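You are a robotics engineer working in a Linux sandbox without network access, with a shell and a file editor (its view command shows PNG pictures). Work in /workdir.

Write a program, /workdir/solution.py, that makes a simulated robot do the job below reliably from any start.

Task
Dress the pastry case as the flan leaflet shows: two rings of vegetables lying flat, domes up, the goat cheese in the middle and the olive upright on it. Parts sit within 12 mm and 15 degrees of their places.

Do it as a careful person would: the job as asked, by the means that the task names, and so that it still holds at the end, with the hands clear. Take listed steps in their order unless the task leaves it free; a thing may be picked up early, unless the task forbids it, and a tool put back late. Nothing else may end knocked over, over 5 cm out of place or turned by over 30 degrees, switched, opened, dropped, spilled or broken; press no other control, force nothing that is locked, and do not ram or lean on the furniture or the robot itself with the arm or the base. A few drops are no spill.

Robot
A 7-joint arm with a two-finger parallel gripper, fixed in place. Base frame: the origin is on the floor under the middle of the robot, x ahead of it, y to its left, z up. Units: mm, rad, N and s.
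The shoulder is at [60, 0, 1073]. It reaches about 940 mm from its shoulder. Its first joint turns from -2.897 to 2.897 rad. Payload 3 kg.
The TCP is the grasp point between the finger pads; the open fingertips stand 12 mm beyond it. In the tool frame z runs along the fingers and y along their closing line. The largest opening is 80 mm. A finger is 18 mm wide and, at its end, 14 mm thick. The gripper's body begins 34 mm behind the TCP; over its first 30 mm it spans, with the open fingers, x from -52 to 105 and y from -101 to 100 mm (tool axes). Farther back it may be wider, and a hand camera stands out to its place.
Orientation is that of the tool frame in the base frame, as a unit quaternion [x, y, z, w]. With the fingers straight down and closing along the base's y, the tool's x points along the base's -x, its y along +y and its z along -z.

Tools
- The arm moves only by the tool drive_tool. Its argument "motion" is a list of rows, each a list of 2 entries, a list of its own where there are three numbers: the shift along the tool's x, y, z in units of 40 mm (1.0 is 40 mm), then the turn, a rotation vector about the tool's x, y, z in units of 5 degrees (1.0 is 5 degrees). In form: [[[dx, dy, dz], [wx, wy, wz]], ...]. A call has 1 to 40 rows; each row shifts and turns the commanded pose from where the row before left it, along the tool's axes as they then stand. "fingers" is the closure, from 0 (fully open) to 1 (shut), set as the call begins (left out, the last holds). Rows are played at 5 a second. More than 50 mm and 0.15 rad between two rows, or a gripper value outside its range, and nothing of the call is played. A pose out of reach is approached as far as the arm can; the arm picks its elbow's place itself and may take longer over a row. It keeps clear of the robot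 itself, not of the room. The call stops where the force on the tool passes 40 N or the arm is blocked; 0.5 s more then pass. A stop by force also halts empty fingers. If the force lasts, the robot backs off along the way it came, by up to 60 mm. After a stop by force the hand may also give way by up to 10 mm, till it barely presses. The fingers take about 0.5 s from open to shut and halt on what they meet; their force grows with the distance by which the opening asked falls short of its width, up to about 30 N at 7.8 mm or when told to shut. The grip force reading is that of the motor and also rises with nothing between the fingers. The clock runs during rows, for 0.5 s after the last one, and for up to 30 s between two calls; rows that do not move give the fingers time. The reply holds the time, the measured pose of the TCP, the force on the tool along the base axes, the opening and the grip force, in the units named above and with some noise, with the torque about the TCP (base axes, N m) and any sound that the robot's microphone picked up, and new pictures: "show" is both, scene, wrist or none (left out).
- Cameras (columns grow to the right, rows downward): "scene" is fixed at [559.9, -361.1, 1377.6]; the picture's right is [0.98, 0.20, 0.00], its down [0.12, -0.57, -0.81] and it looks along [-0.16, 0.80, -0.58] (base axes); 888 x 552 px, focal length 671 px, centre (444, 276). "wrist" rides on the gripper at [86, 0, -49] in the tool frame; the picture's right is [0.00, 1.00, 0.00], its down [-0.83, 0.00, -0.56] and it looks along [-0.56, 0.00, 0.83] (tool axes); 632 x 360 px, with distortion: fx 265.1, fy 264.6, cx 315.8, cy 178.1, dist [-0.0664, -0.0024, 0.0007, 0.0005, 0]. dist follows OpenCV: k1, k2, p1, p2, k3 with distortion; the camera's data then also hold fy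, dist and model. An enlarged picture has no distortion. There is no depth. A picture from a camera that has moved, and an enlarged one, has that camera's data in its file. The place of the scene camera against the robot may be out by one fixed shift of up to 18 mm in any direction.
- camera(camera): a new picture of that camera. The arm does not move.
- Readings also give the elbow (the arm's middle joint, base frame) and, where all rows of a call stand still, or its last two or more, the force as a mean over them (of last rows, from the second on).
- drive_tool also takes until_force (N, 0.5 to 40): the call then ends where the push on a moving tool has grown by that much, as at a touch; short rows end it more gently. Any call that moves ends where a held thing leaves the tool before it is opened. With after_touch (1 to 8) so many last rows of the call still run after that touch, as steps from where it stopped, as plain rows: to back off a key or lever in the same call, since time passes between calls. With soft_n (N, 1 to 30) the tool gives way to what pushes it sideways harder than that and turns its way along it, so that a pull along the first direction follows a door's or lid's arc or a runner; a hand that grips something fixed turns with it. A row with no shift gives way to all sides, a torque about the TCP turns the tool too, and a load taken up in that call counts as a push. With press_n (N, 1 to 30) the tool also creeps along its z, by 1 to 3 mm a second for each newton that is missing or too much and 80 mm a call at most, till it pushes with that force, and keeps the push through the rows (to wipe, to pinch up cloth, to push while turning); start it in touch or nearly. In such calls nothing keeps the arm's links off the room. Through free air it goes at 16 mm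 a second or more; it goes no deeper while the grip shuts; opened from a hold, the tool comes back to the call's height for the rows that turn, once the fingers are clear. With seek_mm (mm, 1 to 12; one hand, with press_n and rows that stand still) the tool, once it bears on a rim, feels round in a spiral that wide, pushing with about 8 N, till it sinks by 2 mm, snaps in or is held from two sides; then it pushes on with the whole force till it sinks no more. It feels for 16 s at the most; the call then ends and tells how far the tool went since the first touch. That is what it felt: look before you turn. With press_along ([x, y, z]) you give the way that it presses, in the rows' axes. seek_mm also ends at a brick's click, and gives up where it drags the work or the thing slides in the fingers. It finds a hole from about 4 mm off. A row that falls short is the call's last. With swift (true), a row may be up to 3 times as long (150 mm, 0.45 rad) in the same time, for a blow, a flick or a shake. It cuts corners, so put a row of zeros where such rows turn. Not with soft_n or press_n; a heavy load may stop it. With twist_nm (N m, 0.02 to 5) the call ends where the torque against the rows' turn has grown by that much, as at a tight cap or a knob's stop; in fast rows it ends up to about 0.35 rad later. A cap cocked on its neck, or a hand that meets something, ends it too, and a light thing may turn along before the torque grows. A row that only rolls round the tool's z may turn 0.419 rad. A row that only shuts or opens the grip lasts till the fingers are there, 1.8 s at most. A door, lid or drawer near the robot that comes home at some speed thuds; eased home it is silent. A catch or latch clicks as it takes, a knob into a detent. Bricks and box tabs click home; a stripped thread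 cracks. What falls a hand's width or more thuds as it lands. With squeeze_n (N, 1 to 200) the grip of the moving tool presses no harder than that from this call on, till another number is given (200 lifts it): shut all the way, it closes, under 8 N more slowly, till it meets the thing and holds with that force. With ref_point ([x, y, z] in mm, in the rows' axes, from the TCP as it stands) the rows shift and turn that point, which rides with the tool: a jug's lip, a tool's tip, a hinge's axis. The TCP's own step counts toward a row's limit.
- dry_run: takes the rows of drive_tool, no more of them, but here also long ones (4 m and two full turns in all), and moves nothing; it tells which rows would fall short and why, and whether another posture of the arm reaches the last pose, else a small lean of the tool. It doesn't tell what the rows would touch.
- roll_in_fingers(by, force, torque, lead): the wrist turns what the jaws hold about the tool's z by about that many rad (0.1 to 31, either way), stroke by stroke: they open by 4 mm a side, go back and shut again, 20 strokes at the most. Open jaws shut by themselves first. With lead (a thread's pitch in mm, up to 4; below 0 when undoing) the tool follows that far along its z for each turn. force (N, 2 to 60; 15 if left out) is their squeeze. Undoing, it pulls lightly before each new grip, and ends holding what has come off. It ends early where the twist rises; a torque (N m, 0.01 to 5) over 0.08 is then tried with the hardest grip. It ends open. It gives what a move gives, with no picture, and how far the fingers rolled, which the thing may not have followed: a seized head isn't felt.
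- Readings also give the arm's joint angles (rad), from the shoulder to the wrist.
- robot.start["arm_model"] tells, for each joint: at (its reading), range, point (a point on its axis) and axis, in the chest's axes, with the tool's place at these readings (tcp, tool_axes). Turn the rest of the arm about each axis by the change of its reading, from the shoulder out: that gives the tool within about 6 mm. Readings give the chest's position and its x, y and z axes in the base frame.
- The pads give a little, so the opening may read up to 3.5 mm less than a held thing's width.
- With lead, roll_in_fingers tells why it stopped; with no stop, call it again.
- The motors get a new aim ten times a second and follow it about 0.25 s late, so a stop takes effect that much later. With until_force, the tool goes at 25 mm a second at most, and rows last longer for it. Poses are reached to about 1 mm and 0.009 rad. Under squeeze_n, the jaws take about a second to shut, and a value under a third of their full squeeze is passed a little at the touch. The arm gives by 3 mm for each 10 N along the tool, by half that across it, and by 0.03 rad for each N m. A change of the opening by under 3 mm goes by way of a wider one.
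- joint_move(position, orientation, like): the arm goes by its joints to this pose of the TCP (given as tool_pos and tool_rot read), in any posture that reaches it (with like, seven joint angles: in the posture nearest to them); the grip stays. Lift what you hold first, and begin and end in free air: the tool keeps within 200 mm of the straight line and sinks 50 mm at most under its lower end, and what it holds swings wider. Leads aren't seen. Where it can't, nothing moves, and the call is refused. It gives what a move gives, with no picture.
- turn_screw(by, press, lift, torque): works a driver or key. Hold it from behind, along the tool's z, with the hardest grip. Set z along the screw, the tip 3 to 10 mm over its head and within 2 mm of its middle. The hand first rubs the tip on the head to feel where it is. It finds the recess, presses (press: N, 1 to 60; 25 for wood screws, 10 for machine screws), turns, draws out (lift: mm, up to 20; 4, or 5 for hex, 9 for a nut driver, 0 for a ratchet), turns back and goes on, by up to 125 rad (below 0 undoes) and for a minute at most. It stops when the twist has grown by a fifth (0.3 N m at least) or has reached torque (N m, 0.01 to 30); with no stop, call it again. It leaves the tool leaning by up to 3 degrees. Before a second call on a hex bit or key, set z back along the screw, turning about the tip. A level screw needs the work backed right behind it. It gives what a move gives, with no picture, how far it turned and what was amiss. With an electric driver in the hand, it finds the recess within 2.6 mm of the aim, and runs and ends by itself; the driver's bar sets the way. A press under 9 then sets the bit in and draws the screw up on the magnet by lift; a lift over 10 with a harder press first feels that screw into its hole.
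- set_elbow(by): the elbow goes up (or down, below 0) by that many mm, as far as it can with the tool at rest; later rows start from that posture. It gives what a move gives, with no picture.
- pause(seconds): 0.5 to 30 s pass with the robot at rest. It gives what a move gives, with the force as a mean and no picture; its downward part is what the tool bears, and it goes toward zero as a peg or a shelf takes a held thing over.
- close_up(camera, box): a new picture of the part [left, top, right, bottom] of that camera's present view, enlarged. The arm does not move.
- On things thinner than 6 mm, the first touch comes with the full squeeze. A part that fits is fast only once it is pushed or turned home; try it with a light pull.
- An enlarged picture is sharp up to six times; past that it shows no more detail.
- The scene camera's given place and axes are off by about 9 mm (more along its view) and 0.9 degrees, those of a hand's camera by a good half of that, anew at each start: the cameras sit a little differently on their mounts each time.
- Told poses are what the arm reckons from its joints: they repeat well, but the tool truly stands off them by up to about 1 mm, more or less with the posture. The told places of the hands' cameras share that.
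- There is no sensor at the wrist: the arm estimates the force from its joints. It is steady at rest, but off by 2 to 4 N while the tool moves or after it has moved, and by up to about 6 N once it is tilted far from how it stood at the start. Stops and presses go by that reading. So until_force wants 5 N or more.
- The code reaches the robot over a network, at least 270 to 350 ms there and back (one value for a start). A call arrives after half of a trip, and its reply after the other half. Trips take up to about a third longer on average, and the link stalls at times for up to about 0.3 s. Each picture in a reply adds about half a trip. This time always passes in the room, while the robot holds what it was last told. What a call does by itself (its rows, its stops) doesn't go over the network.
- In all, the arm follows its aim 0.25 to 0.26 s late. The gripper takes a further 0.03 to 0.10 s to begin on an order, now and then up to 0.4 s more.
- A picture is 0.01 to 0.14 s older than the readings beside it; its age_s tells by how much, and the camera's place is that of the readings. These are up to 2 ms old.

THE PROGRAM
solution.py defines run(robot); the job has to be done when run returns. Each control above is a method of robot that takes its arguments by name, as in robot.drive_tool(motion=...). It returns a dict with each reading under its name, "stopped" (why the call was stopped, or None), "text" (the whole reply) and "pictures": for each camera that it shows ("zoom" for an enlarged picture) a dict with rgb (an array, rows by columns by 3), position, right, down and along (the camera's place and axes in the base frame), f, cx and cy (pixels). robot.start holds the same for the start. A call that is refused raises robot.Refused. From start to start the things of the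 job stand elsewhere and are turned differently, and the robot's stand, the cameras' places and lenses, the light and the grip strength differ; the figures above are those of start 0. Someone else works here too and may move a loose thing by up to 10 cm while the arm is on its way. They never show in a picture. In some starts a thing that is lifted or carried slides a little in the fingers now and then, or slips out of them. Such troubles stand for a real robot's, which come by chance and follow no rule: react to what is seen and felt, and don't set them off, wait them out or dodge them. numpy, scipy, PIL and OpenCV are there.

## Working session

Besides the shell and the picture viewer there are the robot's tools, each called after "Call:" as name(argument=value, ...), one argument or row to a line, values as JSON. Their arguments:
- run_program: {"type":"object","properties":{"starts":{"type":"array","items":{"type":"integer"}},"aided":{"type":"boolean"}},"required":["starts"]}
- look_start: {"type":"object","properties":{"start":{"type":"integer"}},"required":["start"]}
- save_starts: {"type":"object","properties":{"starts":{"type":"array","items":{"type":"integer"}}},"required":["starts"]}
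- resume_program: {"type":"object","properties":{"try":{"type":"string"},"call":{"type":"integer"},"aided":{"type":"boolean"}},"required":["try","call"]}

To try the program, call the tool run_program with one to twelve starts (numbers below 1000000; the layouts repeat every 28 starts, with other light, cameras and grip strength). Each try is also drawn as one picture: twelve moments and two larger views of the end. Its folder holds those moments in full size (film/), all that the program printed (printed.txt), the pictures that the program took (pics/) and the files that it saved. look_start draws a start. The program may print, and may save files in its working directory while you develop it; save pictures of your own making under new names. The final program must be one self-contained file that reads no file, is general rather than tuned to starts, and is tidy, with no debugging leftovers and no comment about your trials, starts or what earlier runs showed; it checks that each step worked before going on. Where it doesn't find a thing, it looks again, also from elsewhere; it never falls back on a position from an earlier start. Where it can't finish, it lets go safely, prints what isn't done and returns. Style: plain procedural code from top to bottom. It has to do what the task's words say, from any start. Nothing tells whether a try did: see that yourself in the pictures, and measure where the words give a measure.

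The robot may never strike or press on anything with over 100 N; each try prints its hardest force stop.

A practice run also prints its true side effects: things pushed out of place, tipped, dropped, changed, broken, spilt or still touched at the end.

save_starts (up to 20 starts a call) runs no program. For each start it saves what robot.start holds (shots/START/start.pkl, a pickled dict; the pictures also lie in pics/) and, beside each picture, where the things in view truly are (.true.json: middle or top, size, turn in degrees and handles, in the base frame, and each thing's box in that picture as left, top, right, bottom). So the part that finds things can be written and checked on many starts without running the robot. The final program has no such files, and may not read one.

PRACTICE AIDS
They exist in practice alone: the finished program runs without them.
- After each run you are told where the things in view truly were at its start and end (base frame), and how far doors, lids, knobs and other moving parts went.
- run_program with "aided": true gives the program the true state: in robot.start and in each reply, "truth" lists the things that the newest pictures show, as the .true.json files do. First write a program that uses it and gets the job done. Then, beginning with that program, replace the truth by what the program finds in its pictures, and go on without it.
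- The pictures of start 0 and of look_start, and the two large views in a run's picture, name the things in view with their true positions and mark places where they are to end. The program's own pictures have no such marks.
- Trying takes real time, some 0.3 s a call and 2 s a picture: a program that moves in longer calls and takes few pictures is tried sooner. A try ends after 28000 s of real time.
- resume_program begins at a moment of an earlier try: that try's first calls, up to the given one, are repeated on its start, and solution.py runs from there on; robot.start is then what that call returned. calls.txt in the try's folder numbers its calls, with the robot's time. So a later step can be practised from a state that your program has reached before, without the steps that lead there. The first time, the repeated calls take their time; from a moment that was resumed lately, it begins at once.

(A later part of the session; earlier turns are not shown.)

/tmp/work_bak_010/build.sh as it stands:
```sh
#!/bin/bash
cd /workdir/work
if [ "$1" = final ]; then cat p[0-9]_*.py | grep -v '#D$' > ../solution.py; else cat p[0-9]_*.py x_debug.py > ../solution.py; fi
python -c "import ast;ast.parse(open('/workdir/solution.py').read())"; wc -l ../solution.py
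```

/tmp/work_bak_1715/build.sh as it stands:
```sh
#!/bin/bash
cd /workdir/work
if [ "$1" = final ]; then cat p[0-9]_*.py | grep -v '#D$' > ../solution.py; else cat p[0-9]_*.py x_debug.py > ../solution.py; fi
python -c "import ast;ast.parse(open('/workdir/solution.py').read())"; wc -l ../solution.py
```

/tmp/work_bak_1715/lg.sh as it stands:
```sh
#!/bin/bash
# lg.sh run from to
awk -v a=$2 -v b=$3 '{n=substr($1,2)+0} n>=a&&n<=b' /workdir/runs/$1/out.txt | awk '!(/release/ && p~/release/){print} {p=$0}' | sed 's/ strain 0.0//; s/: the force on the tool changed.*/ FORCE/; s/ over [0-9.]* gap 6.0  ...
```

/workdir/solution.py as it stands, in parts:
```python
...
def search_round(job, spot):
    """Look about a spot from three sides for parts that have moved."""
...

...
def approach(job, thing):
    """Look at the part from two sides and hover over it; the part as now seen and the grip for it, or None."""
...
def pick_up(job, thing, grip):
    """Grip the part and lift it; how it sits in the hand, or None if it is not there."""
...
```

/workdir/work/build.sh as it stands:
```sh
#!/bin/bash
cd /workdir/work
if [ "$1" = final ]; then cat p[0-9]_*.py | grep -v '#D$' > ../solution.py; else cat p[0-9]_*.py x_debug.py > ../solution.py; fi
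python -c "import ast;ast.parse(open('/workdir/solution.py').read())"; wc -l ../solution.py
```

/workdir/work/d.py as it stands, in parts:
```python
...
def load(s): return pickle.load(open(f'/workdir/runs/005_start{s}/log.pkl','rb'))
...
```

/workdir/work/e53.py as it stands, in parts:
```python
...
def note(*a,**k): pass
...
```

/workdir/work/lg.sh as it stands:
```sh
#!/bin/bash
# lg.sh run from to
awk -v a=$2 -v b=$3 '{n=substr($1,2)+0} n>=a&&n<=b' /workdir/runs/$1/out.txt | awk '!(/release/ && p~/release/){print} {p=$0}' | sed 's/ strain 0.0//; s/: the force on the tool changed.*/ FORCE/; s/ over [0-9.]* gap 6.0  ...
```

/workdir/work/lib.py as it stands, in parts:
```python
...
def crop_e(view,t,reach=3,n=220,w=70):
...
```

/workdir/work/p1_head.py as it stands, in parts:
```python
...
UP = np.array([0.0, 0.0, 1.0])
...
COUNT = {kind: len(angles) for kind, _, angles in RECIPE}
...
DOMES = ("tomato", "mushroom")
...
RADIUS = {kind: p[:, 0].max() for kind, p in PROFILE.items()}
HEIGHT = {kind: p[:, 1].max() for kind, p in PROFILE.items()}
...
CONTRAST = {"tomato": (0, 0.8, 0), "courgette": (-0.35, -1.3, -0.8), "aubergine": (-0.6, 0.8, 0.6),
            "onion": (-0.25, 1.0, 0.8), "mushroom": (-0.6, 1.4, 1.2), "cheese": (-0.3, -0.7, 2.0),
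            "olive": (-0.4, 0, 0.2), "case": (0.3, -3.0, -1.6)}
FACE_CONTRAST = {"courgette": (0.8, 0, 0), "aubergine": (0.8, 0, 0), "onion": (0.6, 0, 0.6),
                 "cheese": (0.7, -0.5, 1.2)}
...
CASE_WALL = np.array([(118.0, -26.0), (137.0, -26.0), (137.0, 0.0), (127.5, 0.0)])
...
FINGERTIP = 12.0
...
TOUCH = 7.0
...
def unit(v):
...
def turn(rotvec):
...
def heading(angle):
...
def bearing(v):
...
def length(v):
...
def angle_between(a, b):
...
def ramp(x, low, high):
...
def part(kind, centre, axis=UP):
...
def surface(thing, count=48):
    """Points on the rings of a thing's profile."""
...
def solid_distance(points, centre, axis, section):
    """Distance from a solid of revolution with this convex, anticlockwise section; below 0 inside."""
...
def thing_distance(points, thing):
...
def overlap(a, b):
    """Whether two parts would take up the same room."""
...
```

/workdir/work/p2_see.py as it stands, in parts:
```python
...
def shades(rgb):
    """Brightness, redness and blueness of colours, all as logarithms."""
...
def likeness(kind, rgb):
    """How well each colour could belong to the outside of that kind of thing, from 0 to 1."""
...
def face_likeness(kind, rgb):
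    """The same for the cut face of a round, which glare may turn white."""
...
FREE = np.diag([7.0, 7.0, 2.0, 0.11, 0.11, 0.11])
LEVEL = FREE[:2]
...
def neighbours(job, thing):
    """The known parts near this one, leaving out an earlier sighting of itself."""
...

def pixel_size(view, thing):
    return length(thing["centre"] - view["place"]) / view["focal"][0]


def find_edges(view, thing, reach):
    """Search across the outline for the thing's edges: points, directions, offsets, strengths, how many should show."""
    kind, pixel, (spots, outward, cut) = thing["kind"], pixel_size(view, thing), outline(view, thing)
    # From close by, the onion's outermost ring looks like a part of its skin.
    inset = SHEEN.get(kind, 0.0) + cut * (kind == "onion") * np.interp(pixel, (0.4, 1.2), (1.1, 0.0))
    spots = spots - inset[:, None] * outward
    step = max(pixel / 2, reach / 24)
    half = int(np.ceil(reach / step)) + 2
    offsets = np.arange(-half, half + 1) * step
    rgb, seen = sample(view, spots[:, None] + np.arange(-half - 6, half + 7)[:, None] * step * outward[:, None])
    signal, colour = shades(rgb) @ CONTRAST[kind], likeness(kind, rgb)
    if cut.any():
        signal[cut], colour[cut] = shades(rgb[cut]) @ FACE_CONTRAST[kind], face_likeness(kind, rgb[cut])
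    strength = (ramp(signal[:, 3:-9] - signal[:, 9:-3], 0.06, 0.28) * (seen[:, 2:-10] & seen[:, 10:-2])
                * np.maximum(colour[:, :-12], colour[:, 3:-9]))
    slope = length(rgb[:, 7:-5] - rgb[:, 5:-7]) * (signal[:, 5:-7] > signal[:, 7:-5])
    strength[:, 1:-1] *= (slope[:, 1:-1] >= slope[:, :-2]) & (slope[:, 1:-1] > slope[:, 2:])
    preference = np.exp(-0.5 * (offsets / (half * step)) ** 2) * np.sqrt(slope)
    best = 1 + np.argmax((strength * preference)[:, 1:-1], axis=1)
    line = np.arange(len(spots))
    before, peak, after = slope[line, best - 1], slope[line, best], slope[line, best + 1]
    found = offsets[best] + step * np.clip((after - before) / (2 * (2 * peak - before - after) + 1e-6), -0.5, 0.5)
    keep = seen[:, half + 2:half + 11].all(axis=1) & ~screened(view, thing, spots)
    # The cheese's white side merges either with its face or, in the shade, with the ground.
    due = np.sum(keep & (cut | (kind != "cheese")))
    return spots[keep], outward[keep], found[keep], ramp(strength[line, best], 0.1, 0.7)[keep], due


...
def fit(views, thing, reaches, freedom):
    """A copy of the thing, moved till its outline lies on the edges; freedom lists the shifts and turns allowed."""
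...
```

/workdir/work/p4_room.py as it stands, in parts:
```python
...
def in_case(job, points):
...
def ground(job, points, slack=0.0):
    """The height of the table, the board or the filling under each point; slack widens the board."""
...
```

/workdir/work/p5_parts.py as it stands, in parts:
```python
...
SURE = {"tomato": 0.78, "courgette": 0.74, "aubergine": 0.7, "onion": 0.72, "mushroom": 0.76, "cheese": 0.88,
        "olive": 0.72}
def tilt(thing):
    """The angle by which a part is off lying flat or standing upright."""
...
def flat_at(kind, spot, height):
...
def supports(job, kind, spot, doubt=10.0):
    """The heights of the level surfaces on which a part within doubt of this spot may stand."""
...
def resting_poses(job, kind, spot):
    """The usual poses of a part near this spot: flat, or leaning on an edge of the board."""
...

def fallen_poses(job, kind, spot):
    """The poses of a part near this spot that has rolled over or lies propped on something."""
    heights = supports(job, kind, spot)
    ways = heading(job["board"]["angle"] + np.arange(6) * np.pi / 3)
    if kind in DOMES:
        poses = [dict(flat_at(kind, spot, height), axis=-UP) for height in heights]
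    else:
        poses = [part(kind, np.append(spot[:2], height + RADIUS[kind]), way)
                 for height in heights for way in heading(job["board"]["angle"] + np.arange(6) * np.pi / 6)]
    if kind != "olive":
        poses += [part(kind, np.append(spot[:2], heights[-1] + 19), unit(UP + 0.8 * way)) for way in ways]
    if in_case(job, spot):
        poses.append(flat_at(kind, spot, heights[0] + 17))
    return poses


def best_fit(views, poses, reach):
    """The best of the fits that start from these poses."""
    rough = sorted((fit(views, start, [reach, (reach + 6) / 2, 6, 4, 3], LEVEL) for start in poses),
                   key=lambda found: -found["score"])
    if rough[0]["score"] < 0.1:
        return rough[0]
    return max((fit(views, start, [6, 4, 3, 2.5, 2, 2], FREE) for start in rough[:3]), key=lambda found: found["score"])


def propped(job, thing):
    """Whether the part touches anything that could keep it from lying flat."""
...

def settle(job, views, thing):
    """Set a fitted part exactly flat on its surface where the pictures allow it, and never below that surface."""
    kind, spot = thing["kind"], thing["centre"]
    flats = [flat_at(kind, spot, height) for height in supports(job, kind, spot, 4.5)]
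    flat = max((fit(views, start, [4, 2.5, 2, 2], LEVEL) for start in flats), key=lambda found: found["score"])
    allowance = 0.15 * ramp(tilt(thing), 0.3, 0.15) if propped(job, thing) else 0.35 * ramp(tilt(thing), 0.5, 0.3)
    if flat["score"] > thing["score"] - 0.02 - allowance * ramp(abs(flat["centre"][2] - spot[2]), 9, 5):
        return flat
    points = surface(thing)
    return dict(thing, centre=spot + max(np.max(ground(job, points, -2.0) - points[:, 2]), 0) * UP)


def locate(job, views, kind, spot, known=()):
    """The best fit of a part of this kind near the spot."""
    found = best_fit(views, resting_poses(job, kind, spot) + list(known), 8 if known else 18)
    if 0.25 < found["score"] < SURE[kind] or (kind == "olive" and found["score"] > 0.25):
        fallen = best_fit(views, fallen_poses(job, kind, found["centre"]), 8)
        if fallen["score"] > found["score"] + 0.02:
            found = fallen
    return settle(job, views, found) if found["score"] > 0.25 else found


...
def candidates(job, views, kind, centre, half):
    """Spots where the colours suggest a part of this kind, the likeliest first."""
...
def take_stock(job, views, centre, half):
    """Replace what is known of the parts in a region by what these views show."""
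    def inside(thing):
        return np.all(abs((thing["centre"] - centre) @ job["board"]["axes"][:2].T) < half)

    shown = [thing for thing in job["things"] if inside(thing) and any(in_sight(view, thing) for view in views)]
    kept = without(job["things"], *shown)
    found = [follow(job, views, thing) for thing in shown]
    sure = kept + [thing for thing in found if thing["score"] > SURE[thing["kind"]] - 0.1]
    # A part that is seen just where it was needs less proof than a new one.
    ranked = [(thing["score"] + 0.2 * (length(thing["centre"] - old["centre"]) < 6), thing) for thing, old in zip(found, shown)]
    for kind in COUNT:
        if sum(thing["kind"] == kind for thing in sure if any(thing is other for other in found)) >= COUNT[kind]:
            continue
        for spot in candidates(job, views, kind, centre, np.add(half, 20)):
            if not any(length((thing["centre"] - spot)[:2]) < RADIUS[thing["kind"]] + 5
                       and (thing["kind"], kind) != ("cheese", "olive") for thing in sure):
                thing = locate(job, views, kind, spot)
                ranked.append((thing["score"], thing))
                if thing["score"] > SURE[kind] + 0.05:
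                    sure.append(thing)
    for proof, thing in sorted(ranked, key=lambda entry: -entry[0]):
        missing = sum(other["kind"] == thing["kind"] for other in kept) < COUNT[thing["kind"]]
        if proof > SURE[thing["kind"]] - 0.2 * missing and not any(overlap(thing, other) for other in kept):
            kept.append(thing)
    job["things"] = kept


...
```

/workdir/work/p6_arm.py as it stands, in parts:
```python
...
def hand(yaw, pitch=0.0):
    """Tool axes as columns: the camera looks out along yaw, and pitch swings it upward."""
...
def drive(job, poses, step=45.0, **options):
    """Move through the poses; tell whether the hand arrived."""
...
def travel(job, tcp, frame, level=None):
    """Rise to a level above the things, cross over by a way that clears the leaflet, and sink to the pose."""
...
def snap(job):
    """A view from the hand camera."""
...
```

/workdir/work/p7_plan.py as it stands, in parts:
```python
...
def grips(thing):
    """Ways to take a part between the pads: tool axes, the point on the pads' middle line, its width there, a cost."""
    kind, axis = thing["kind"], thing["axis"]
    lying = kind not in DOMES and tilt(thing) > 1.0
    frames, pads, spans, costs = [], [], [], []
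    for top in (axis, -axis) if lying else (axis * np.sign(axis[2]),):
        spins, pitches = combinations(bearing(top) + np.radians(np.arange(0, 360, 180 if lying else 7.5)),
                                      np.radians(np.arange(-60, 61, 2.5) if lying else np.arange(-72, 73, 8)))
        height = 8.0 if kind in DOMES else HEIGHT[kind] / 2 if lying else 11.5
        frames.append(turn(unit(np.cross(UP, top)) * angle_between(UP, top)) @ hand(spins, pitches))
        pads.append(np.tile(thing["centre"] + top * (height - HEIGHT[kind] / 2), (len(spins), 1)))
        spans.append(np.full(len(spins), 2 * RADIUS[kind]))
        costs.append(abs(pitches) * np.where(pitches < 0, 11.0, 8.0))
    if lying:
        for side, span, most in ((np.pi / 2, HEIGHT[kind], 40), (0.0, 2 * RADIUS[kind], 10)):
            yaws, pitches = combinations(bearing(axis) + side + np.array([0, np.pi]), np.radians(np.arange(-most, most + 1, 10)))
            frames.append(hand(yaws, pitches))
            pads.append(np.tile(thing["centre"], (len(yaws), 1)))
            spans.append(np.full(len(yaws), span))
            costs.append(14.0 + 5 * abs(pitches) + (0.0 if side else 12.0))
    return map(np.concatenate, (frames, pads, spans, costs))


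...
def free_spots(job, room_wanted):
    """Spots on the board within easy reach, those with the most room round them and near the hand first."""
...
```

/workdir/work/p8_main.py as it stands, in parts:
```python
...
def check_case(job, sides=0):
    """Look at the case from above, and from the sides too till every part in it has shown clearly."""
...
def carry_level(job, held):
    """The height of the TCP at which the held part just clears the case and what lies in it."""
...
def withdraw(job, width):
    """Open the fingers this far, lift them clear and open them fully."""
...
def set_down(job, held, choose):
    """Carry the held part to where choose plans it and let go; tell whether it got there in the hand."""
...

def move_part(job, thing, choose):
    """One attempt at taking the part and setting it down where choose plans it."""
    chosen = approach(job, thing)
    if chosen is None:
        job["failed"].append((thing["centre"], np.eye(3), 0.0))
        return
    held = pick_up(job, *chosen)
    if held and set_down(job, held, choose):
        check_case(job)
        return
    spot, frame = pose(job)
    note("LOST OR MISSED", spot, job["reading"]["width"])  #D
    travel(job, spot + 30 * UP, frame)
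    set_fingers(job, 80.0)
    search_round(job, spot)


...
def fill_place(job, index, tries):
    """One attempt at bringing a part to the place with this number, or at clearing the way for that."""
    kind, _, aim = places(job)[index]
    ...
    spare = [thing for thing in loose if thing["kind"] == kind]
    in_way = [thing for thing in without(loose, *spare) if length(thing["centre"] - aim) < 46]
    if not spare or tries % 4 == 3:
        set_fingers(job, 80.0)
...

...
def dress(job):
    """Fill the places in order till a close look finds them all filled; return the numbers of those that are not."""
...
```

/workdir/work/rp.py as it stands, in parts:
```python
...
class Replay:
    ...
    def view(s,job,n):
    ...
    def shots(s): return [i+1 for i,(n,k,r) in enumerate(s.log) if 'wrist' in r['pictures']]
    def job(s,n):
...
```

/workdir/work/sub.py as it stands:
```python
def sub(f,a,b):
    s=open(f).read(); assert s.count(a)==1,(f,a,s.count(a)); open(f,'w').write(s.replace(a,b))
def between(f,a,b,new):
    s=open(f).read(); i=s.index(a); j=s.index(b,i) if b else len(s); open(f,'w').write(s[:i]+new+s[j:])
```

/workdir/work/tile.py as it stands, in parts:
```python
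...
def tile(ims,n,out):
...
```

View /workdir/work/t.png

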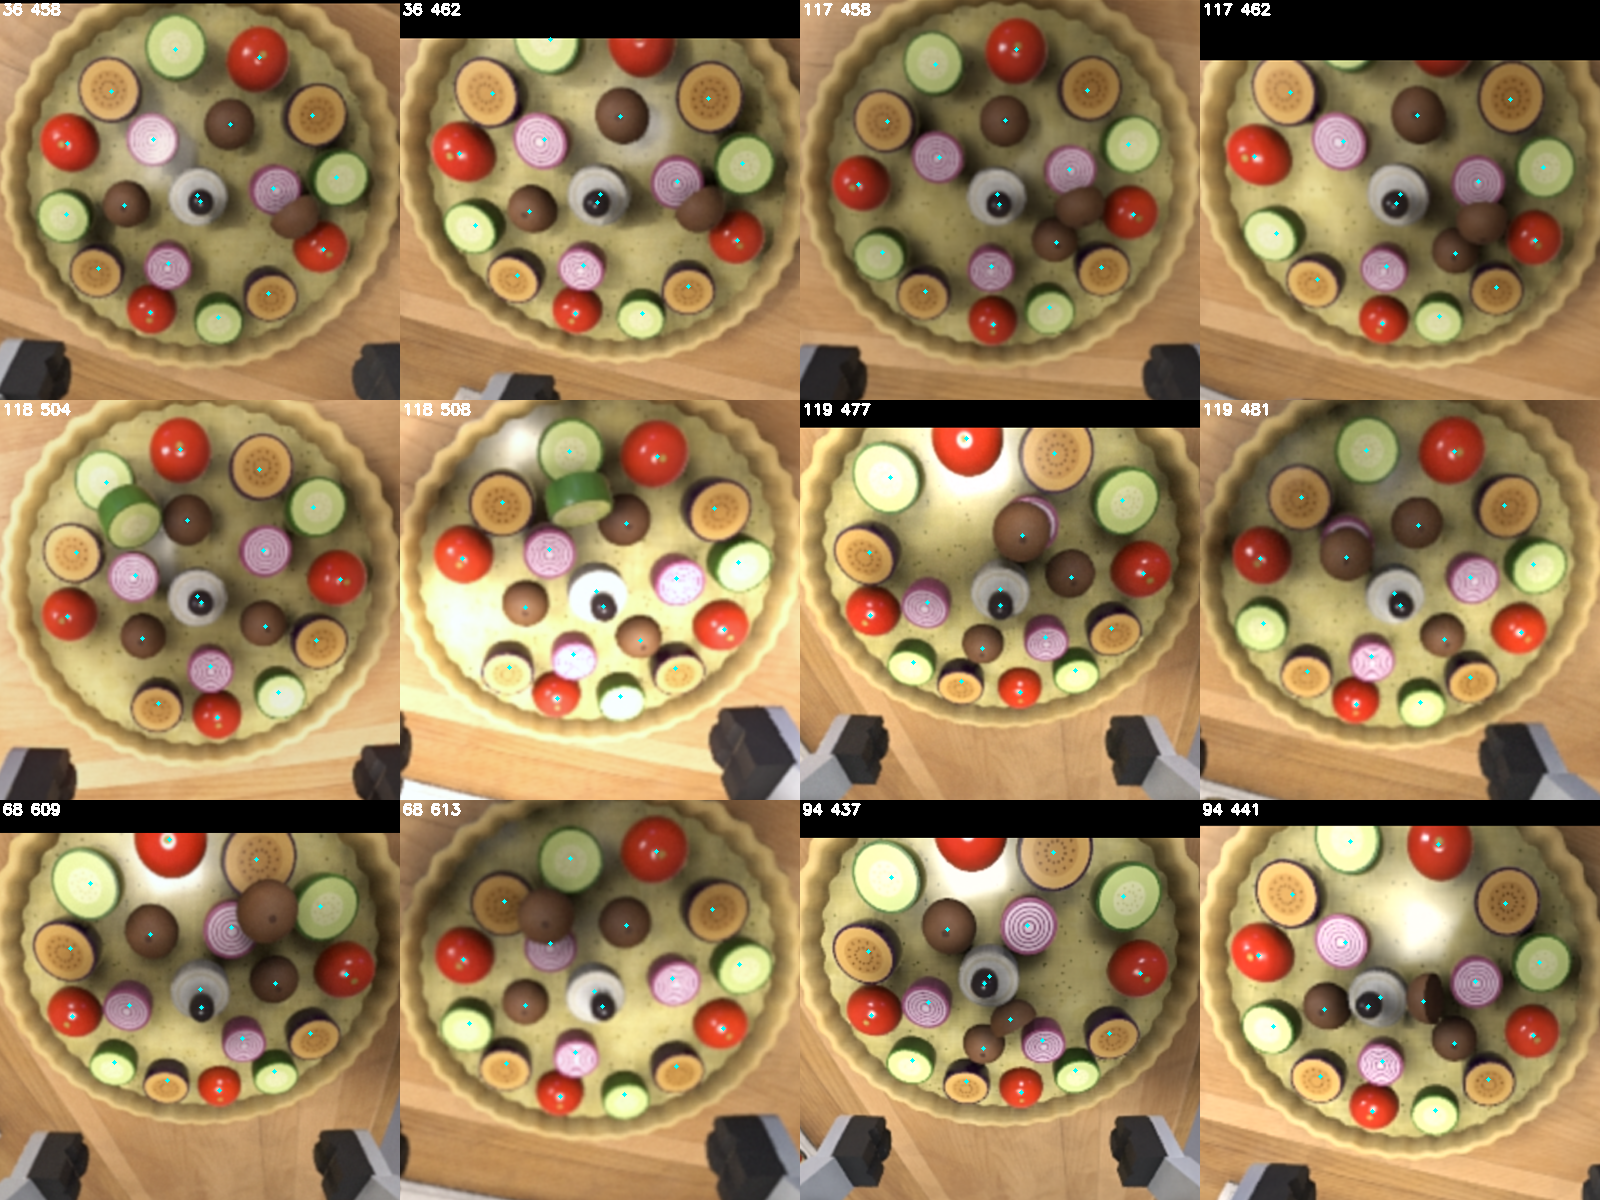

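```bash
cd /workdir/work && ./lg.sh 016_start36 554 556 | grep grip | tail -1;  ./lg.sh 016_start118 554 558 | grep grip | tail -1; ./lg.sh 016_start68 701 706 | grep grip | tail -1; ./lg.sh 016_start68 592 600 | grep grip | tail -1; ./lg.sh 016_start119 753 757 | grep grip | tail -1; ./lg.sh 016_start94 443 560 170 | grep -v "stock\|case"
```

```text
[554] grip mus(249,569,780.6|0|0.84) cost 17.4 over 3.0 gap -0.4 open 1.8 yaw 105 lean 0
[558] grip cou(491,384,793.1|50|0.82) cost 4.8 over 19.9 gap 2.7 open 6.0 yaw 74 lean 34
[705] grip mus(370,383,797.4|0|0.68) cost -4.8 yaw 90 lean 0
[596] grip mus(370,383,797.4|0|0.73) cost -4.8 yaw 195 lean 0
[757] grip mus(314,405,798.2|3|0.74) cost -6.2 yaw 110 lean 3
[443] searched [409.6 470.6 769.1] che(450,444,777.1|0|1.17) tom(504,381,779.6|0|0.90) cou(530,425,777.6|0|0.90) tom(505,518,779.6|0|0.89) aub(349,430,777.6|0|0.88) mus(4
[443] === place 17 mushroom try 0 clock 983.6
[443] grip mus(423,458,788.7|37|0.61) cost -2.2 yaw -26 lean 37 strain 0.1
[447] grip mus(423,456,788.5|60|0.68) cost 1.3 over 7.1 gap 5.7 open 6.0 yaw -38 lean 37 strain 0.5
[449] grip mus(423,456,788.3|61|0.66) cost 0.8 over 6.8 gap 5.7 open 6.0 yaw -38 lean 38 strain 0.5
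[453] shut 31.9 5.1 [0.6, -0.7, -0.1]
[455] held 0.32 -> 0.52 [-0.6  0.   6. ] [ 0.3 -0.   0.3] turn -18
[455] release cost -10.8 gap 4.8 room 3.0 miss 2.8 lift 0.0 flat -5 slant 0 yaw 15 lean 5
[457] held 0.58 -> 0.55 [-0.4 -0.   6.3] [ 0. -0. -0.] turn 2
[458] drive 8 [ 0.5  0.9 11.1] stopped in row 7 FORCE
[458] down [ 0.5  0.9 11.1] [-1.3, 0.4, 0.2] 31.9
[458] release cost -12.3 gap 5.0 room 3.0 miss 0.0 lift 0.0 flat -5 slant 0 yaw 15 lean 5
[460] held 0.26 -> 0.60 [-0.4 -0.   6.3] [-1.1 -0.  -1.7] turn -5
[460] release cost -12.3 gap 5.0 room 3.0 miss 0.0 lift 0.0 flat -0 slant 0 yaw 15 lean 0
[462] held 0.61 -> 0.62 [-1.5 -0.   4.6] [0.  0.  0.2] turn -4
[463] drive 9 [ 0.4  0.7 11.6] stopped in row 7 FORCE
[463] down [ 0.4  0.7 11.6] [0.5, 0.7, 0.2] 31.9
[468] === place 17 mushroom try 1 clock 1045.7
[468] grip mus(486,244,769.1|0|0.00) cost -4.8 yaw 15 lean 0
[468] grip mus(486,244,769.1|0|0.00) cost -4.8 yaw 15 lean 0
[472] grip mus(503,261,769.1|178|0.71) cost -5.0 yaw 30 lean 2
[474] grip mus(503,261,769.1|179|0.95) cost -5.5 yaw 30 lean 1
[478] shut 32.6 2.4 [-0.4, -0.8, 0.9]
[480] held 0.90 -> 0.97 [0.2 0.  7.3] [-0.3  0.  -0.1] turn 0
[480] release cost -10.6 gap 4.4 room 3.0 miss 2.8 lift 0.0 flat 0 slant 0 yaw 15 lean 0
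[482] held 0.72 -> 0.73 [0.2 0.  7.3] [-0.1  0.  -0.1] turn -1
[483] down [1.1 0.4 0. ] [1.7, 0.6, 0.2] 32.6
[494] === place 17 mushroom try 2 clock 1100.7
[494] grip mus(404,413,789.1|0|0.85) cost -0.1 over 16.5 gap 3.6 open 6.0 yaw 167 lean 1
[494] grip mus(404,413,789.1|0|0.85) cost -0.1 over 16.5 gap 3.6 open 6.0 yaw 167 lean 1
[496] grip mus(403,413,789.2|2|0.85) cost -2.7 over 15.5 gap 4.7 open 6.0 yaw 165 lean 2
[498] grip mus(403,413,788.9|3|0.83) cost -1.6 over 13.3 gap 2.9 open 6.0 yaw 168 lean 3
[502] shut 31.9 4.0 [1.1, -0.3, 0.6]
[504] held 0.18 -> 0.59 [0.  0.  7.7] [1.5 0.  2.2] turn 10
[504] release cost -10.3 gap 4.2 room 3.0 miss 2.8 lift 0.0 flat -11 slant 0 yaw 195 lean 11
[506] held 0.54 -> 0.52 [ 1.5  0.  10. ] [-0.1  0.  -0. ] turn -8
[507] drive 7 [0.5 0.5 4.6] stopped in row 7 FORCE
[507] down [0.5 0.5 4.6] [0.2, -0.4, 0.1] 32.1
[514] === place 17 mushroom try 3 clock 1152.4
[528] drive 7 [-1.2 -0.6 -1.6] None
[537] === place 17 mushroom try 4 clock 1189.7
[537] grip mus(398,409,778.1|177|0.83) cost 3.3 over 4.0 gap 3.0 open 1.8 yaw 19 lean 2
[537] grip mus(398,409,778.1|177|0.83) cost 5.9 over 3.0 gap 3.4 open 1.8 yaw 34 lean 2
[537] grip mus(398,409,778.1|177|0.83) cost 3.3 over 4.0 gap 3.0 open 1.8 yaw 19 lean 2
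[537] grip mus(398,409,778.1|177|0.83) cost 5.9 over 3.0 gap 3.4 open 1.8 yaw 34 lean 2
[539] grip mus(397,408,778.2|178|0.89) cost 2.3 over 3.8 gap 2.7 open 1.8 yaw 15 lean 1
[541] grip mus(397,409,778.1|177|0.87) cost 2.0 over 3.1 gap 2.6 open 1.8 yaw 18 lean 3
[545] shut 31.9 3.3 [0.6, 1.1, -0.3]
[547] held 0.74 -> 0.74 [0.1 0.  7.9] [-0.  0.  0.] turn 3
[547] release cost -11.2 gap 5.0 room 3.0 miss 2.8 lift 0.0 flat -0 slant 0 yaw 15 lean 0
[549] held 0.68 -> 0.69 [0.1 0.  7.9] [-0.   0.   0.1] turn 2
[550] down [1.2 0.2 0.3] [1.1, -0.6, -1.4] 31.9
[555] === place 17 mushroom try 5 clock 1236.3
[555] grip mus(403,413,778.1|177|0.88) cost 2.2 over 3.3 gap 3.7 open 1.8 yaw 14 lean 2
[555] grip mus(403,413,778.1|177|0.88) cost 2.2 over 3.3 gap 3.7 open 1.8 yaw 14 lean 2
[557] grip mus(403,412,778.2|178|0.87) cost -0.3 over 3.0 gap 4.1 open 1.8 yaw 16 lean 1
[559] grip mus(403,413,778.1|179|0.86) cost -0.7 over 2.9 gap 4.1 open 1.8 yaw 15 lean 0
```

```bash
cd /workdir/work && cat > e57.py <<'E'
from rp import *
import lib
CASES=(('36',464,'mushroom',None),('117',464,'mushroom',(366,457,789)),('118',510,'courgette',(491,384,793)),('68',615,'mushroom',(370,383,797)))
ims=[]
for run,n0,kind,spot in CASES:
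    R=Replay('016_start'+run); job=R.job(n0); ns=[n for n in R.shots() if n<=n0][-3:]
    V=[R.view(job,n) for n in ns]; c=job['case']['centre']
    if spot is None: spot=(252,585,790)
    spot=np.array(spot,float)
    cs=candidates(job,V,kind,c,(155,155)); d=length((cs-spot)[:,:2]); i=d.argmin()
    blocked=[t['kind'][:3] for t in job['things'] if length((t['centre']-cs[i])[:2])<RADIUS[t['kind']]+5]
    f=locate(job,V,kind,cs[i])
    print(run,'cand rank',i,'dist %.0f'%d[i],blocked,'located',f['centre'].round(),round(np.degrees(tilt(f))),'%.2f'%f['score'])
    poses=[part(kind,spot+[dx,dy,0],unit(UP+k*heading(a))) for dx,dy in ((0,0),(8,0),(-8,0),(0,8),(0,-8)) for k,a in [(0,0)]+[(k,a) for k in (.6,1.5) for a in np.arange(6)*np.pi/3]]
    b=max((fit(V,p,[8,6,4,3,2.5,2,2],FREE) for p in poses),key=lambda f:f['score'])
    print('    best',b['centre'].round(),round(np.degrees(tilt(b))),'%.2f'%b['score'],[t['kind'] for t in job['things'] if overlap(t,b)])
    ims.append(np.hstack([crop_e(v,b,3,260,70) for v in V]))
cv2.imwrite('t.png',np.vstack([np.hstack(ims[:2]),np.hstack(ims[2:])]))
E
rm -f t.png; python e57.py
```

```text
36 cand rank 2 dist 24 [] located [235. 565. 791.] 4 0.56
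    best [234. 570. 790.] 48 0.52 []
117 cand rank 1 dist 10 ['mus'] located [367. 458. 790.] 42 0.49
    best [364. 452. 790.] 26 0.50 ['onion']
118 cand rank 0 dist 7 ['cou'] located [492. 385. 791.] 51 0.82
    best [492. 384. 791.] 51 0.82 []
68 cand rank 0 dist 3 ['oni', 'aub'] located [370. 383. 785.] 176 0.65
    best [370. 383. 798.] 3 0.67 []
```

View /workdir/work/t.png

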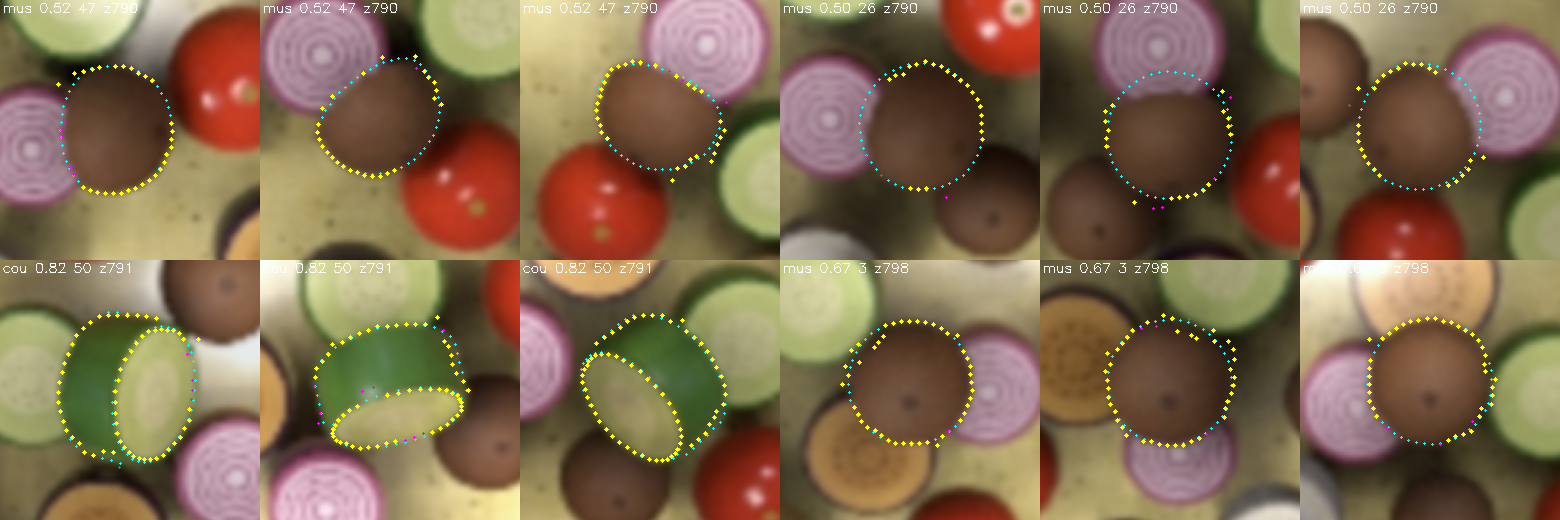

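```bash
cd /workdir/work && cp -r /workdir/work /tmp/work_bak_1900 2>/dev/null; cat e19.py | head -30; (OMP_NUM_THREADS=1 python e19.py 0 > /tmp/o0.txt 2>&1 & OMP_NUM_THREADS=1 python e19.py 1 > /tmp/o1.txt 2>&1; wait); cut -c1-200 /tmp/o0.txt /tmp/o1.txt
```

```text
# full stock on the nine recorded surveys against truth
from rp import *
import sys
for s in S1[int(sys.argv[1])::2]:
    job,vs,T=stage1(s); t0=time.process_time()
    take_full_stock(job,[v for v in vs if v['tag']!='high'][-9:])
    pickle.dump(job['things'],open(f'things{s}.pkl','wb'))
    err=[]
    for t in T:
        k=kind_of(t)
        if k in(None,'case'): continue
        n=nearest(job,k,np.array(t['centre']),15); err.append(99 if n is None else length(n['centre']-t['centre']))
    print(s,len(job['things']),'cpu %.0f'%(time.process_time()-t0),'err max %.1f mean %.1f'%(max(err),np.mean(err)),' '.join('%s %.2f-%.2f'%(k[:3],min(x),max(x)) for k in COUNT for x in [[t['score'] for t in job['things'] if t['kind']==k] or [0]]), [int(np.degrees(tilt(t))) for t in job['things'] if tilt(t)>.01])
0 20 cpu 12 err max 2.8 mean 2.3 tom 0.91-0.98 cou 0.94-0.95 aub 0.84-0.91 oni 0.73-0.88 mus 0.93-0.98 che 1.28-1.28 oli 0.83-0.83 [30, 29, 30]
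4 20 cpu 14 err max 1.6 mean 1.2 tom 0.93-0.97 cou 0.86-0.94 aub 0.77-0.82 oni 0.84-0.91 mus 0.96-0.97 che 1.37-1.37 oli 0.84-0.84 [33]
8 20 cpu 14 err max 1.6 mean 0.9 tom 0.89-0.94 cou 0.93-0.95 aub 0.84-0.96 oni 0.83-0.89 mus 0.87-0.96 che 1.52-1.52 oli 0.86-0.86 [25, 25, 25, 17]
10 20 cpu 10 err max 2.1 mean 1.7 tom 0.92-0.97 cou 0.88-0.96 aub 0.84-0.89 oni 0.82-0.88 mus 0.95-0.98 che 1.28-1.28 oli 0.84-0.84 [24, 19, 28]
13 20 cpu 10 err max 1.4 mean 1.1 tom 0.87-0.97 cou 0.94-0.94 aub 0.81-0.91 oni 0.86-0.90 mus 0.95-0.99 che 1.52-1.52 oli 0.91-0.91 [34]
3 20 cpu 15 err max 2.1 mean 1.6 tom 0.88-0.99 cou 0.91-0.93 aub 0.74-0.87 oni 0.86-0.91 mus 0.95-0.97 che 1.41-1.41 oli 0.83-0.83 [25, 30, 21]
6 19 cpu 15 err max 99.0 mean 7.2 tom 0.93-0.96 cou 0.91-0.94 aub 0.82-0.87 oni 0.76-0.80 mus 0.95-0.97 che 1.41-1.41 oli 0.93-0.93 [89, 26, 17, 23]
9 20 cpu 13 err max 1.8 mean 1.3 tom 0.93-0.98 cou 0.82-0.92 aub 0.79-0.87 oni 0.85-0.91 mus 0.97-0.98 che 1.45-1.45 oli 0.93-0.93 [18, 24]
12 20 cpu 9 err max 7.2 mean 2.0 tom 0.88-0.97 cou 0.91-0.94 aub 0.83-0.93 oni 0.84-0.86 mus 0.82-0.98 che 1.56-1.56 oli 0.93-0.93 [22, 3]
```

```bash
cd /workdir/work && python - <<'E'
from sub import *
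f='p2_see.py'
sub(f,'''def pixel_size(view, thing):''','''def backed(view, thing, spots):
    """Which of these points by the thing have another part behind them."""
    steps = spots[:, None] + unit(spots - view["place"])[:, None] * np.arange(0, 36, 5)[:, None]
    behind = np.zeros(len(spots), bool)
    for other in neighbours(view["job"], thing) if "job" in view and thing["kind"] != "case" else ():
        behind |= np.any(thing_distance(steps, other) < 0, axis=1)
    return behind


def pixel_size(view, thing):''')
sub(f,'''    signal, colour = shades(rgb) @ CONTRAST[kind], likeness(kind, rgb)
    if cut.any():
        signal[cut], colour[cut] = shades(rgb[cut]) @ FACE_CONTRAST[kind], face_likeness(kind, rgb[cut])
    strength = (ramp(signal[:, 3:-9] - signal[:, 9:-3], 0.06, 0.28) * (seen[:, 2:-10] & seen[:, 10:-2])
                * np.maximum(colour[:, :-12], colour[:, 3:-9]))
    slope = length(rgb[:, 7:-5] - rgb[:, 5:-7]) * (signal[:, 5:-7] > signal[:, 7:-5])
''','''    tones = shades(rgb)
    signal, colour = tones @ CONTRAST[kind], likeness(kind, rgb)
    if cut.any():
        signal[cut], colour[cut] = tones[cut] @ FACE_CONTRAST[kind], face_likeness(kind, rgb[cut])
    # Against another part, any change of colour counts as an edge.
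    crowded = (backed(view, thing, spots + 1.5 * outward) & ~cut)[:, None]
    jump = np.maximum(signal[:, 3:-9] - signal[:, 9:-3], crowded * length((tones[:, 3:-9] - tones[:, 9:-3]) * (0.5, 1, 1)))
    strength = ramp(jump, 0.06, 0.28) * (seen[:, 2:-10] & seen[:, 10:-2]) * np.maximum(colour[:, :-12], colour[:, 3:-9])
    slope = length(rgb[:, 7:-5] - rgb[:, 5:-7]) * (crowded | (signal[:, 5:-7] > signal[:, 7:-5]))
''')
f='p5_parts.py'
between(f,'def best_fit','def settle','''def propped(job, thing, slack=2.5):
    """Whether the part touches anything that could keep it from lying flat."""
    points = surface(thing)
    gaps = [solid_distance(points, job["case"]["centre"], UP, CASE_WALL)]
    gaps += [thing_distance(points, other) for other in neighbours(job, thing)]
    return np.min(gaps) < slack or np.ptp([ground(job, points, edge) for edge in (-2.0, 2.0)]) > 0


def merit(job, thing):
    """A fit's score, less a fine where the part would hang in the air or stick in another one."""
    points = surface(thing)
    hangs = np.min(points[:, 2] - ground(job, points, 2.0)) > 6 and not propped(job, thing, 4.0)
    sticks = any(np.min(thing_distance(points, other)) < -4.5 for other in neighbours(job, thing))
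    return thing["score"] - 0.15 * (hangs or sticks)


def best_fit(job, views, poses, reach):
    """The best of the fits that start from these poses."""
    rough = sorted((fit(views, start, [reach, (reach + 6) / 2, 6, 4, 3], LEVEL) for start in poses),
                   key=lambda found: -merit(job, found))
    if rough[0]["score"] < 0.1:
        return rough[0]
    return max((fit(views, start, [6, 4, 3, 2.5, 2, 2], FREE) for start in rough[:3]), key=lambda found: merit(job, found))


''')
sub(f,'''    found = best_fit(views, resting_poses(job, kind, spot) + list(known), 8 if known else 18)
    if 0.25 < found["score"] < SURE[kind] or (kind == "olive" and found["score"] > 0.25):
        fallen = best_fit(views, fallen_poses(job, kind, found["centre"]), 8)
        if fallen["score"] > found["score"] + 0.02:
''','''    found = best_fit(job, views, resting_poses(job, kind, spot) + list(known), 8 if known else 18)
    if found["score"] > 0.25 and (merit(job, found) < max(SURE[kind], found["score"]) or kind == "olive"):
        fallen = best_fit(job, views, fallen_poses(job, kind, found["centre"]), 8)
        if merit(job, fallen) > merit(job, found) + 0.02:
''')
sub(f,'''        for spot in candidates(job, views, kind, centre, np.add(half, 20)):
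            if not any(length((thing["centre"] - spot)[:2]) < RADIUS[thing["kind"]] + 5
''','''        # A part that is not accounted for may lie on top of others.
        apart = 5 if sum(thing["kind"] == kind for thing in sure) >= COUNT[kind] else -8
        for spot in candidates(job, views, kind, centre, np.add(half, 20)):
            if not any(length((thing["centre"] - spot)[:2]) < RADIUS[thing["kind"]] + apart
''')
sub('p8_main.py','if not spare or tries % 4 == 3:','if not (spare or in_way) or tries % 4 == 3:')
E
cat > e58.py <<'E'
from rp import *
import lib,sys
def sh(t): return "%s(%.0f,%.0f,%.1f|%d|%.2f)" % (t["kind"][:3], *t["centre"], np.degrees(tilt(t)), t["score"])
CASES=(('36',464,'mushroom'),('117',464,'mushroom'),('118',510,'courgette'),('68',615,'mushroom'),('119',483,'mushroom'),('94',443,'mushroom'),('94',494,'mushroom'))
ims=[]
for run,n0,kind in CASES:
    R=Replay('016_start'+run); job=R.job(n0); ns=[n for n in R.shots() if n<=n0][-3:]
    if run in('119','94'): job['things']=[t for t in job['things'] if t['kind']!=kind or (tilt(t)<.01 and t['centre'][2]<783)]
    old=list(job['things']); V=[R.view(job,n) for n in ns]; t0=time.time()
    take_stock(job,V,job['case']['centre'],(160,160))
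    new=[t for t in job['things'] if not any(o['kind']==t['kind'] and length(o['centre']-t['centre'])<2.5 for o in old)]
    print(run,len(old),len(job['things']),*map(sh,new),'%.0fs'%(time.time()-t0))
    ims.append(np.hstack([crop_e(v,(new or old)[-1],3,200,70) for v in V]))
ims.append(0*ims[0])
cv2.imwrite('t.png',np.vstack([np.hstack(ims[i:i+2]) for i in range(0,8,2)]))
E
rm -f t.png; python e58.py
```

```text
36 19 20 mus(235,565,794.0|0|0.69) 3s
117 19 20 mus(367,458,790.0|41|0.71) 7s
118 19 20 cou(492,384,791.4|51|0.82) 5s
68 19 20 mus(370,383,797.4|0|0.73) 8s
119 18 19 mus(315,406,784.0|178|0.70) 8s
94 19 20 mus(423,458,789.0|36|0.64) 6s
94 19 20 mus(403,413,778.1|179|0.91) 7s
```

View /workdir/work/t.png

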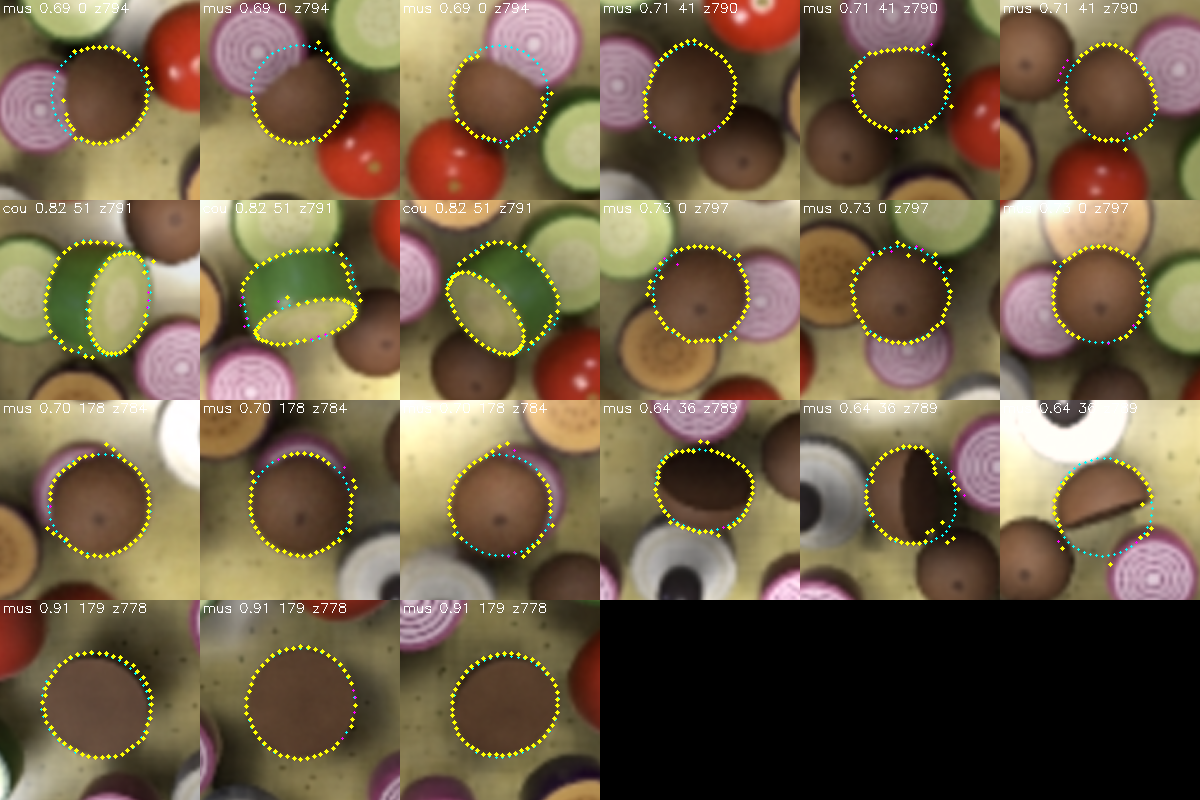

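```bash
cd /workdir/work && python - <<'E'
from sub import *
f='p5_parts.py'
between(f,'def fallen_poses','def propped','''def fallen_poses(job, rough):
    """The poses of a part about where this rough fit is that has rolled over or lies propped on something."""
    kind, spot = rough["kind"], rough["centre"]
    heights = supports(job, kind, spot)
    ways = heading(job["board"]["angle"] + np.arange(6) * np.pi / 3)
    if kind in DOMES:
        lever = HEIGHT[kind] / 2 - 2
        poses = [dict(flat_at(kind, spot, height), axis=-UP) for height in heights]
        poses += [part(kind, spot + lever * (axis - rough["axis"]), axis) for angle in (0.75, 1.4, 2.1)
                  for axis in UP * np.cos(angle) + ways * np.sin(angle)]
    else:
        poses = [part(kind, np.append(spot[:2], height + RADIUS[kind]), way)
                 for height in heights for way in heading(job["board"]["angle"] + np.arange(6) * np.pi / 6)]
    if kind != "olive":
        poses += [part(kind, np.append(spot[:2], heights[-1] + 19), unit(UP + 0.8 * way)) for way in ways]
    if in_case(job, spot):
        poses.append(flat_at(kind, spot, heights[0] + 17))
    return poses


''')
sub(f,'fallen_poses(job, kind, found["centre"])','fallen_poses(job, found)')
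sub(f,'points, 2.0)) > 6 and','points, 2.0)) > 3.5 and')
sub(f,'for start in rough[:3])','for start in rough[:2 + len(poses) // 6])')
f='p7_plan.py'
sub(f,'''        height = 8.0 if kind in DOMES else HEIGHT[kind] / 2 if lying else 11.5
        frames.append(turn(unit(np.cross(UP, top)) * angle_between(UP, top)) @ hand(spins, pitches))
        pads.append(np.tile(thing["centre"] + top * (height - HEIGHT[kind] / 2), (len(spins), 1)))
''','''        if kind in DOMES:
            pad = axis * ((8.0 if tilt(thing) < 1.0 else 2.0) - HEIGHT[kind] / 2)
        else:
            pad = top * (0.0 if lying else 11.5 - HEIGHT[kind] / 2)
        frames.append(turn(unit(np.cross(UP, top)) * angle_between(UP, top)) @ hand(spins, pitches))
        pads.append(np.tile(thing["centre"] + pad, (len(spins), 1)))
''')
f='p8_main.py'
sub(f,'''def move_part(job, thing, choose):''','''def roll_over(job, held):
    """Roll an overturned dome over the board like a wheel between the pads, till it tips on to its cut face."""
    kind, axis = held["kind"], held["axis"]
    spot = free_spots(job, 100)[0]
    frame = hand(bearing(spot))
    tilts = np.linspace(np.arccos(-axis[2]), 0.55, 14)
    tipped = np.minimum(tilts, np.pi / 2)
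    ahead = RADIUS[kind] * (tipped - tilts + np.cos(tipped))
    heights = RADIUS[kind] * np.sin(tipped) - np.linspace(1.5, 3.5, 14)
    track = spot + np.outer(ahead, -np.copysign(1, axis[0]) * frame[:, 0]) + np.outer(heights, UP)
    track -= frame @ (held["centre"] - axis * (HEIGHT[kind] / 2 - 2))
    track[:, 2] = np.maximum(track[:, 2], spot[2] + FINGERTIP + 2)
    level = carry_level(job, held)
    if travel(job, np.append(track[0, :2], level), frame, level) and drive(job, [(track[0] + 7 * UP, frame)], 5.0, until_force=TOUCH):
        drive(job, [(place, frame) for place in track], 2.0)
        note("rolled", job["reading"]["force"], job["reading"]["width"], snap(job) and 0)  #D
    withdraw(job, held["span"] + 10)


def move_part(job, thing, choose):''')
sub(f,'''    if held and set_down(job, held, choose):
        check_case(job)
''','''    if held and held["kind"] in DOMES and held["axis"][2] > -0.3:
        roll_over(job, held)
    elif held and set_down(job, held, choose):
        check_case(job)
''')
E
rm -f t.png; python e58.py
cat > x_resume.py <<'E'

def _resumed(robot):
    jobs = pickle.load(open("/workdir/runs/%s/jobs.pkl" % _FROM, "rb"))
    job = dict(jobs[max(k for k in jobs if k <= _AT)], robot=robot, reading=robot.start, failed=[])
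    if "width" not in job["reading"]: job["reading"] = robot.pause(seconds=0.5)
    _script(job)
    print(dress(job))
_run = _resumed
E
tail -3 ../runs/016_start94/calls.txt; ./lg.sh 016_start94 700 800 | grep "==="
```

```text
36 19 20 mus(234,570,791.5|47|0.82) 5s
117 19 20 mus(367,458,789.8|43|0.72) 7s
118 19 20 cou(492,384,791.4|51|0.82) 4s
68 19 20 mus(370,383,797.4|0|0.73) 12s
119 18 19 mus(315,406,784.0|178|0.70) 6s
94 19 20 mus(426,458,783.4|113|0.87) 7s
94 19 20 mus(403,413,778.1|179|0.91) 9s
780 1711.0 s drive_tool
781 1711.4 s camera
782 1719.7 s drive_tool
[709] === place 18 cheese try 0 clock 1562.5
[729] === place 18 cheese try 1 clock 1608.4
[751] === place 19 olive try 0 clock 1656.3
```

```bash
cd /workdir/work && sed -i 's/    print(dress(job))//' x_resume.py && cat > x_s3.py <<'E'

_FROM, _AT = "016_start114", 48
_grips = grips
def _steep(thing):
    frames, pads, spans, costs = _grips(thing)
    return frames, pads, spans, 20 * abs(np.arcsin(frames[:, 2, 0]) - 0.85)
def _script(job):
    global grips
    for kind, k in (("tomato", 0), ("mushroom", 0), ("tomato", 1), ("mushroom", 1)):
        note("=== stage", kind, job=job)
        thing = sorted([t for t in job["things"] if t["kind"] == kind and tilt(t) < .01 and t["centre"][2] > 768], key=lambda t: t["centre"][0])[k]
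        grips = _steep
        chosen = approach(job, thing); held = chosen and pick_up(job, *chosen)
        grips = _grips
        if not held: continue
        spot = free_spots(job, 110)[0]
        travel(job, spot + 24 * UP, hand(bearing(spot) + 0.5, -0.62)); withdraw(job, held["span"] + 8); search_round(job, spot)
        for _ in range(2):
            over = [t for t in job["things"] if t["kind"] == kind and tilt(t) > 1]
            note("overturned", *map(show, over))
            if over: move_part(job, over[0], plan_parking)
E
./build.sh && cat x_resume.py x_s3.py >> ../solution.py; sed -n 46,50p ../runs/016_start114/calls.txt;  ./lg.sh 016_start114 48 48 | grep ===
```

```text
1567 ../solution.py
46 112.7 s drive_tool
47 122.8 s drive_tool
48 123.2 s camera
49 128.1 s drive_tool
50 128.4 s camera
[48] === place 0 tomato try 0 clock 122.8
```

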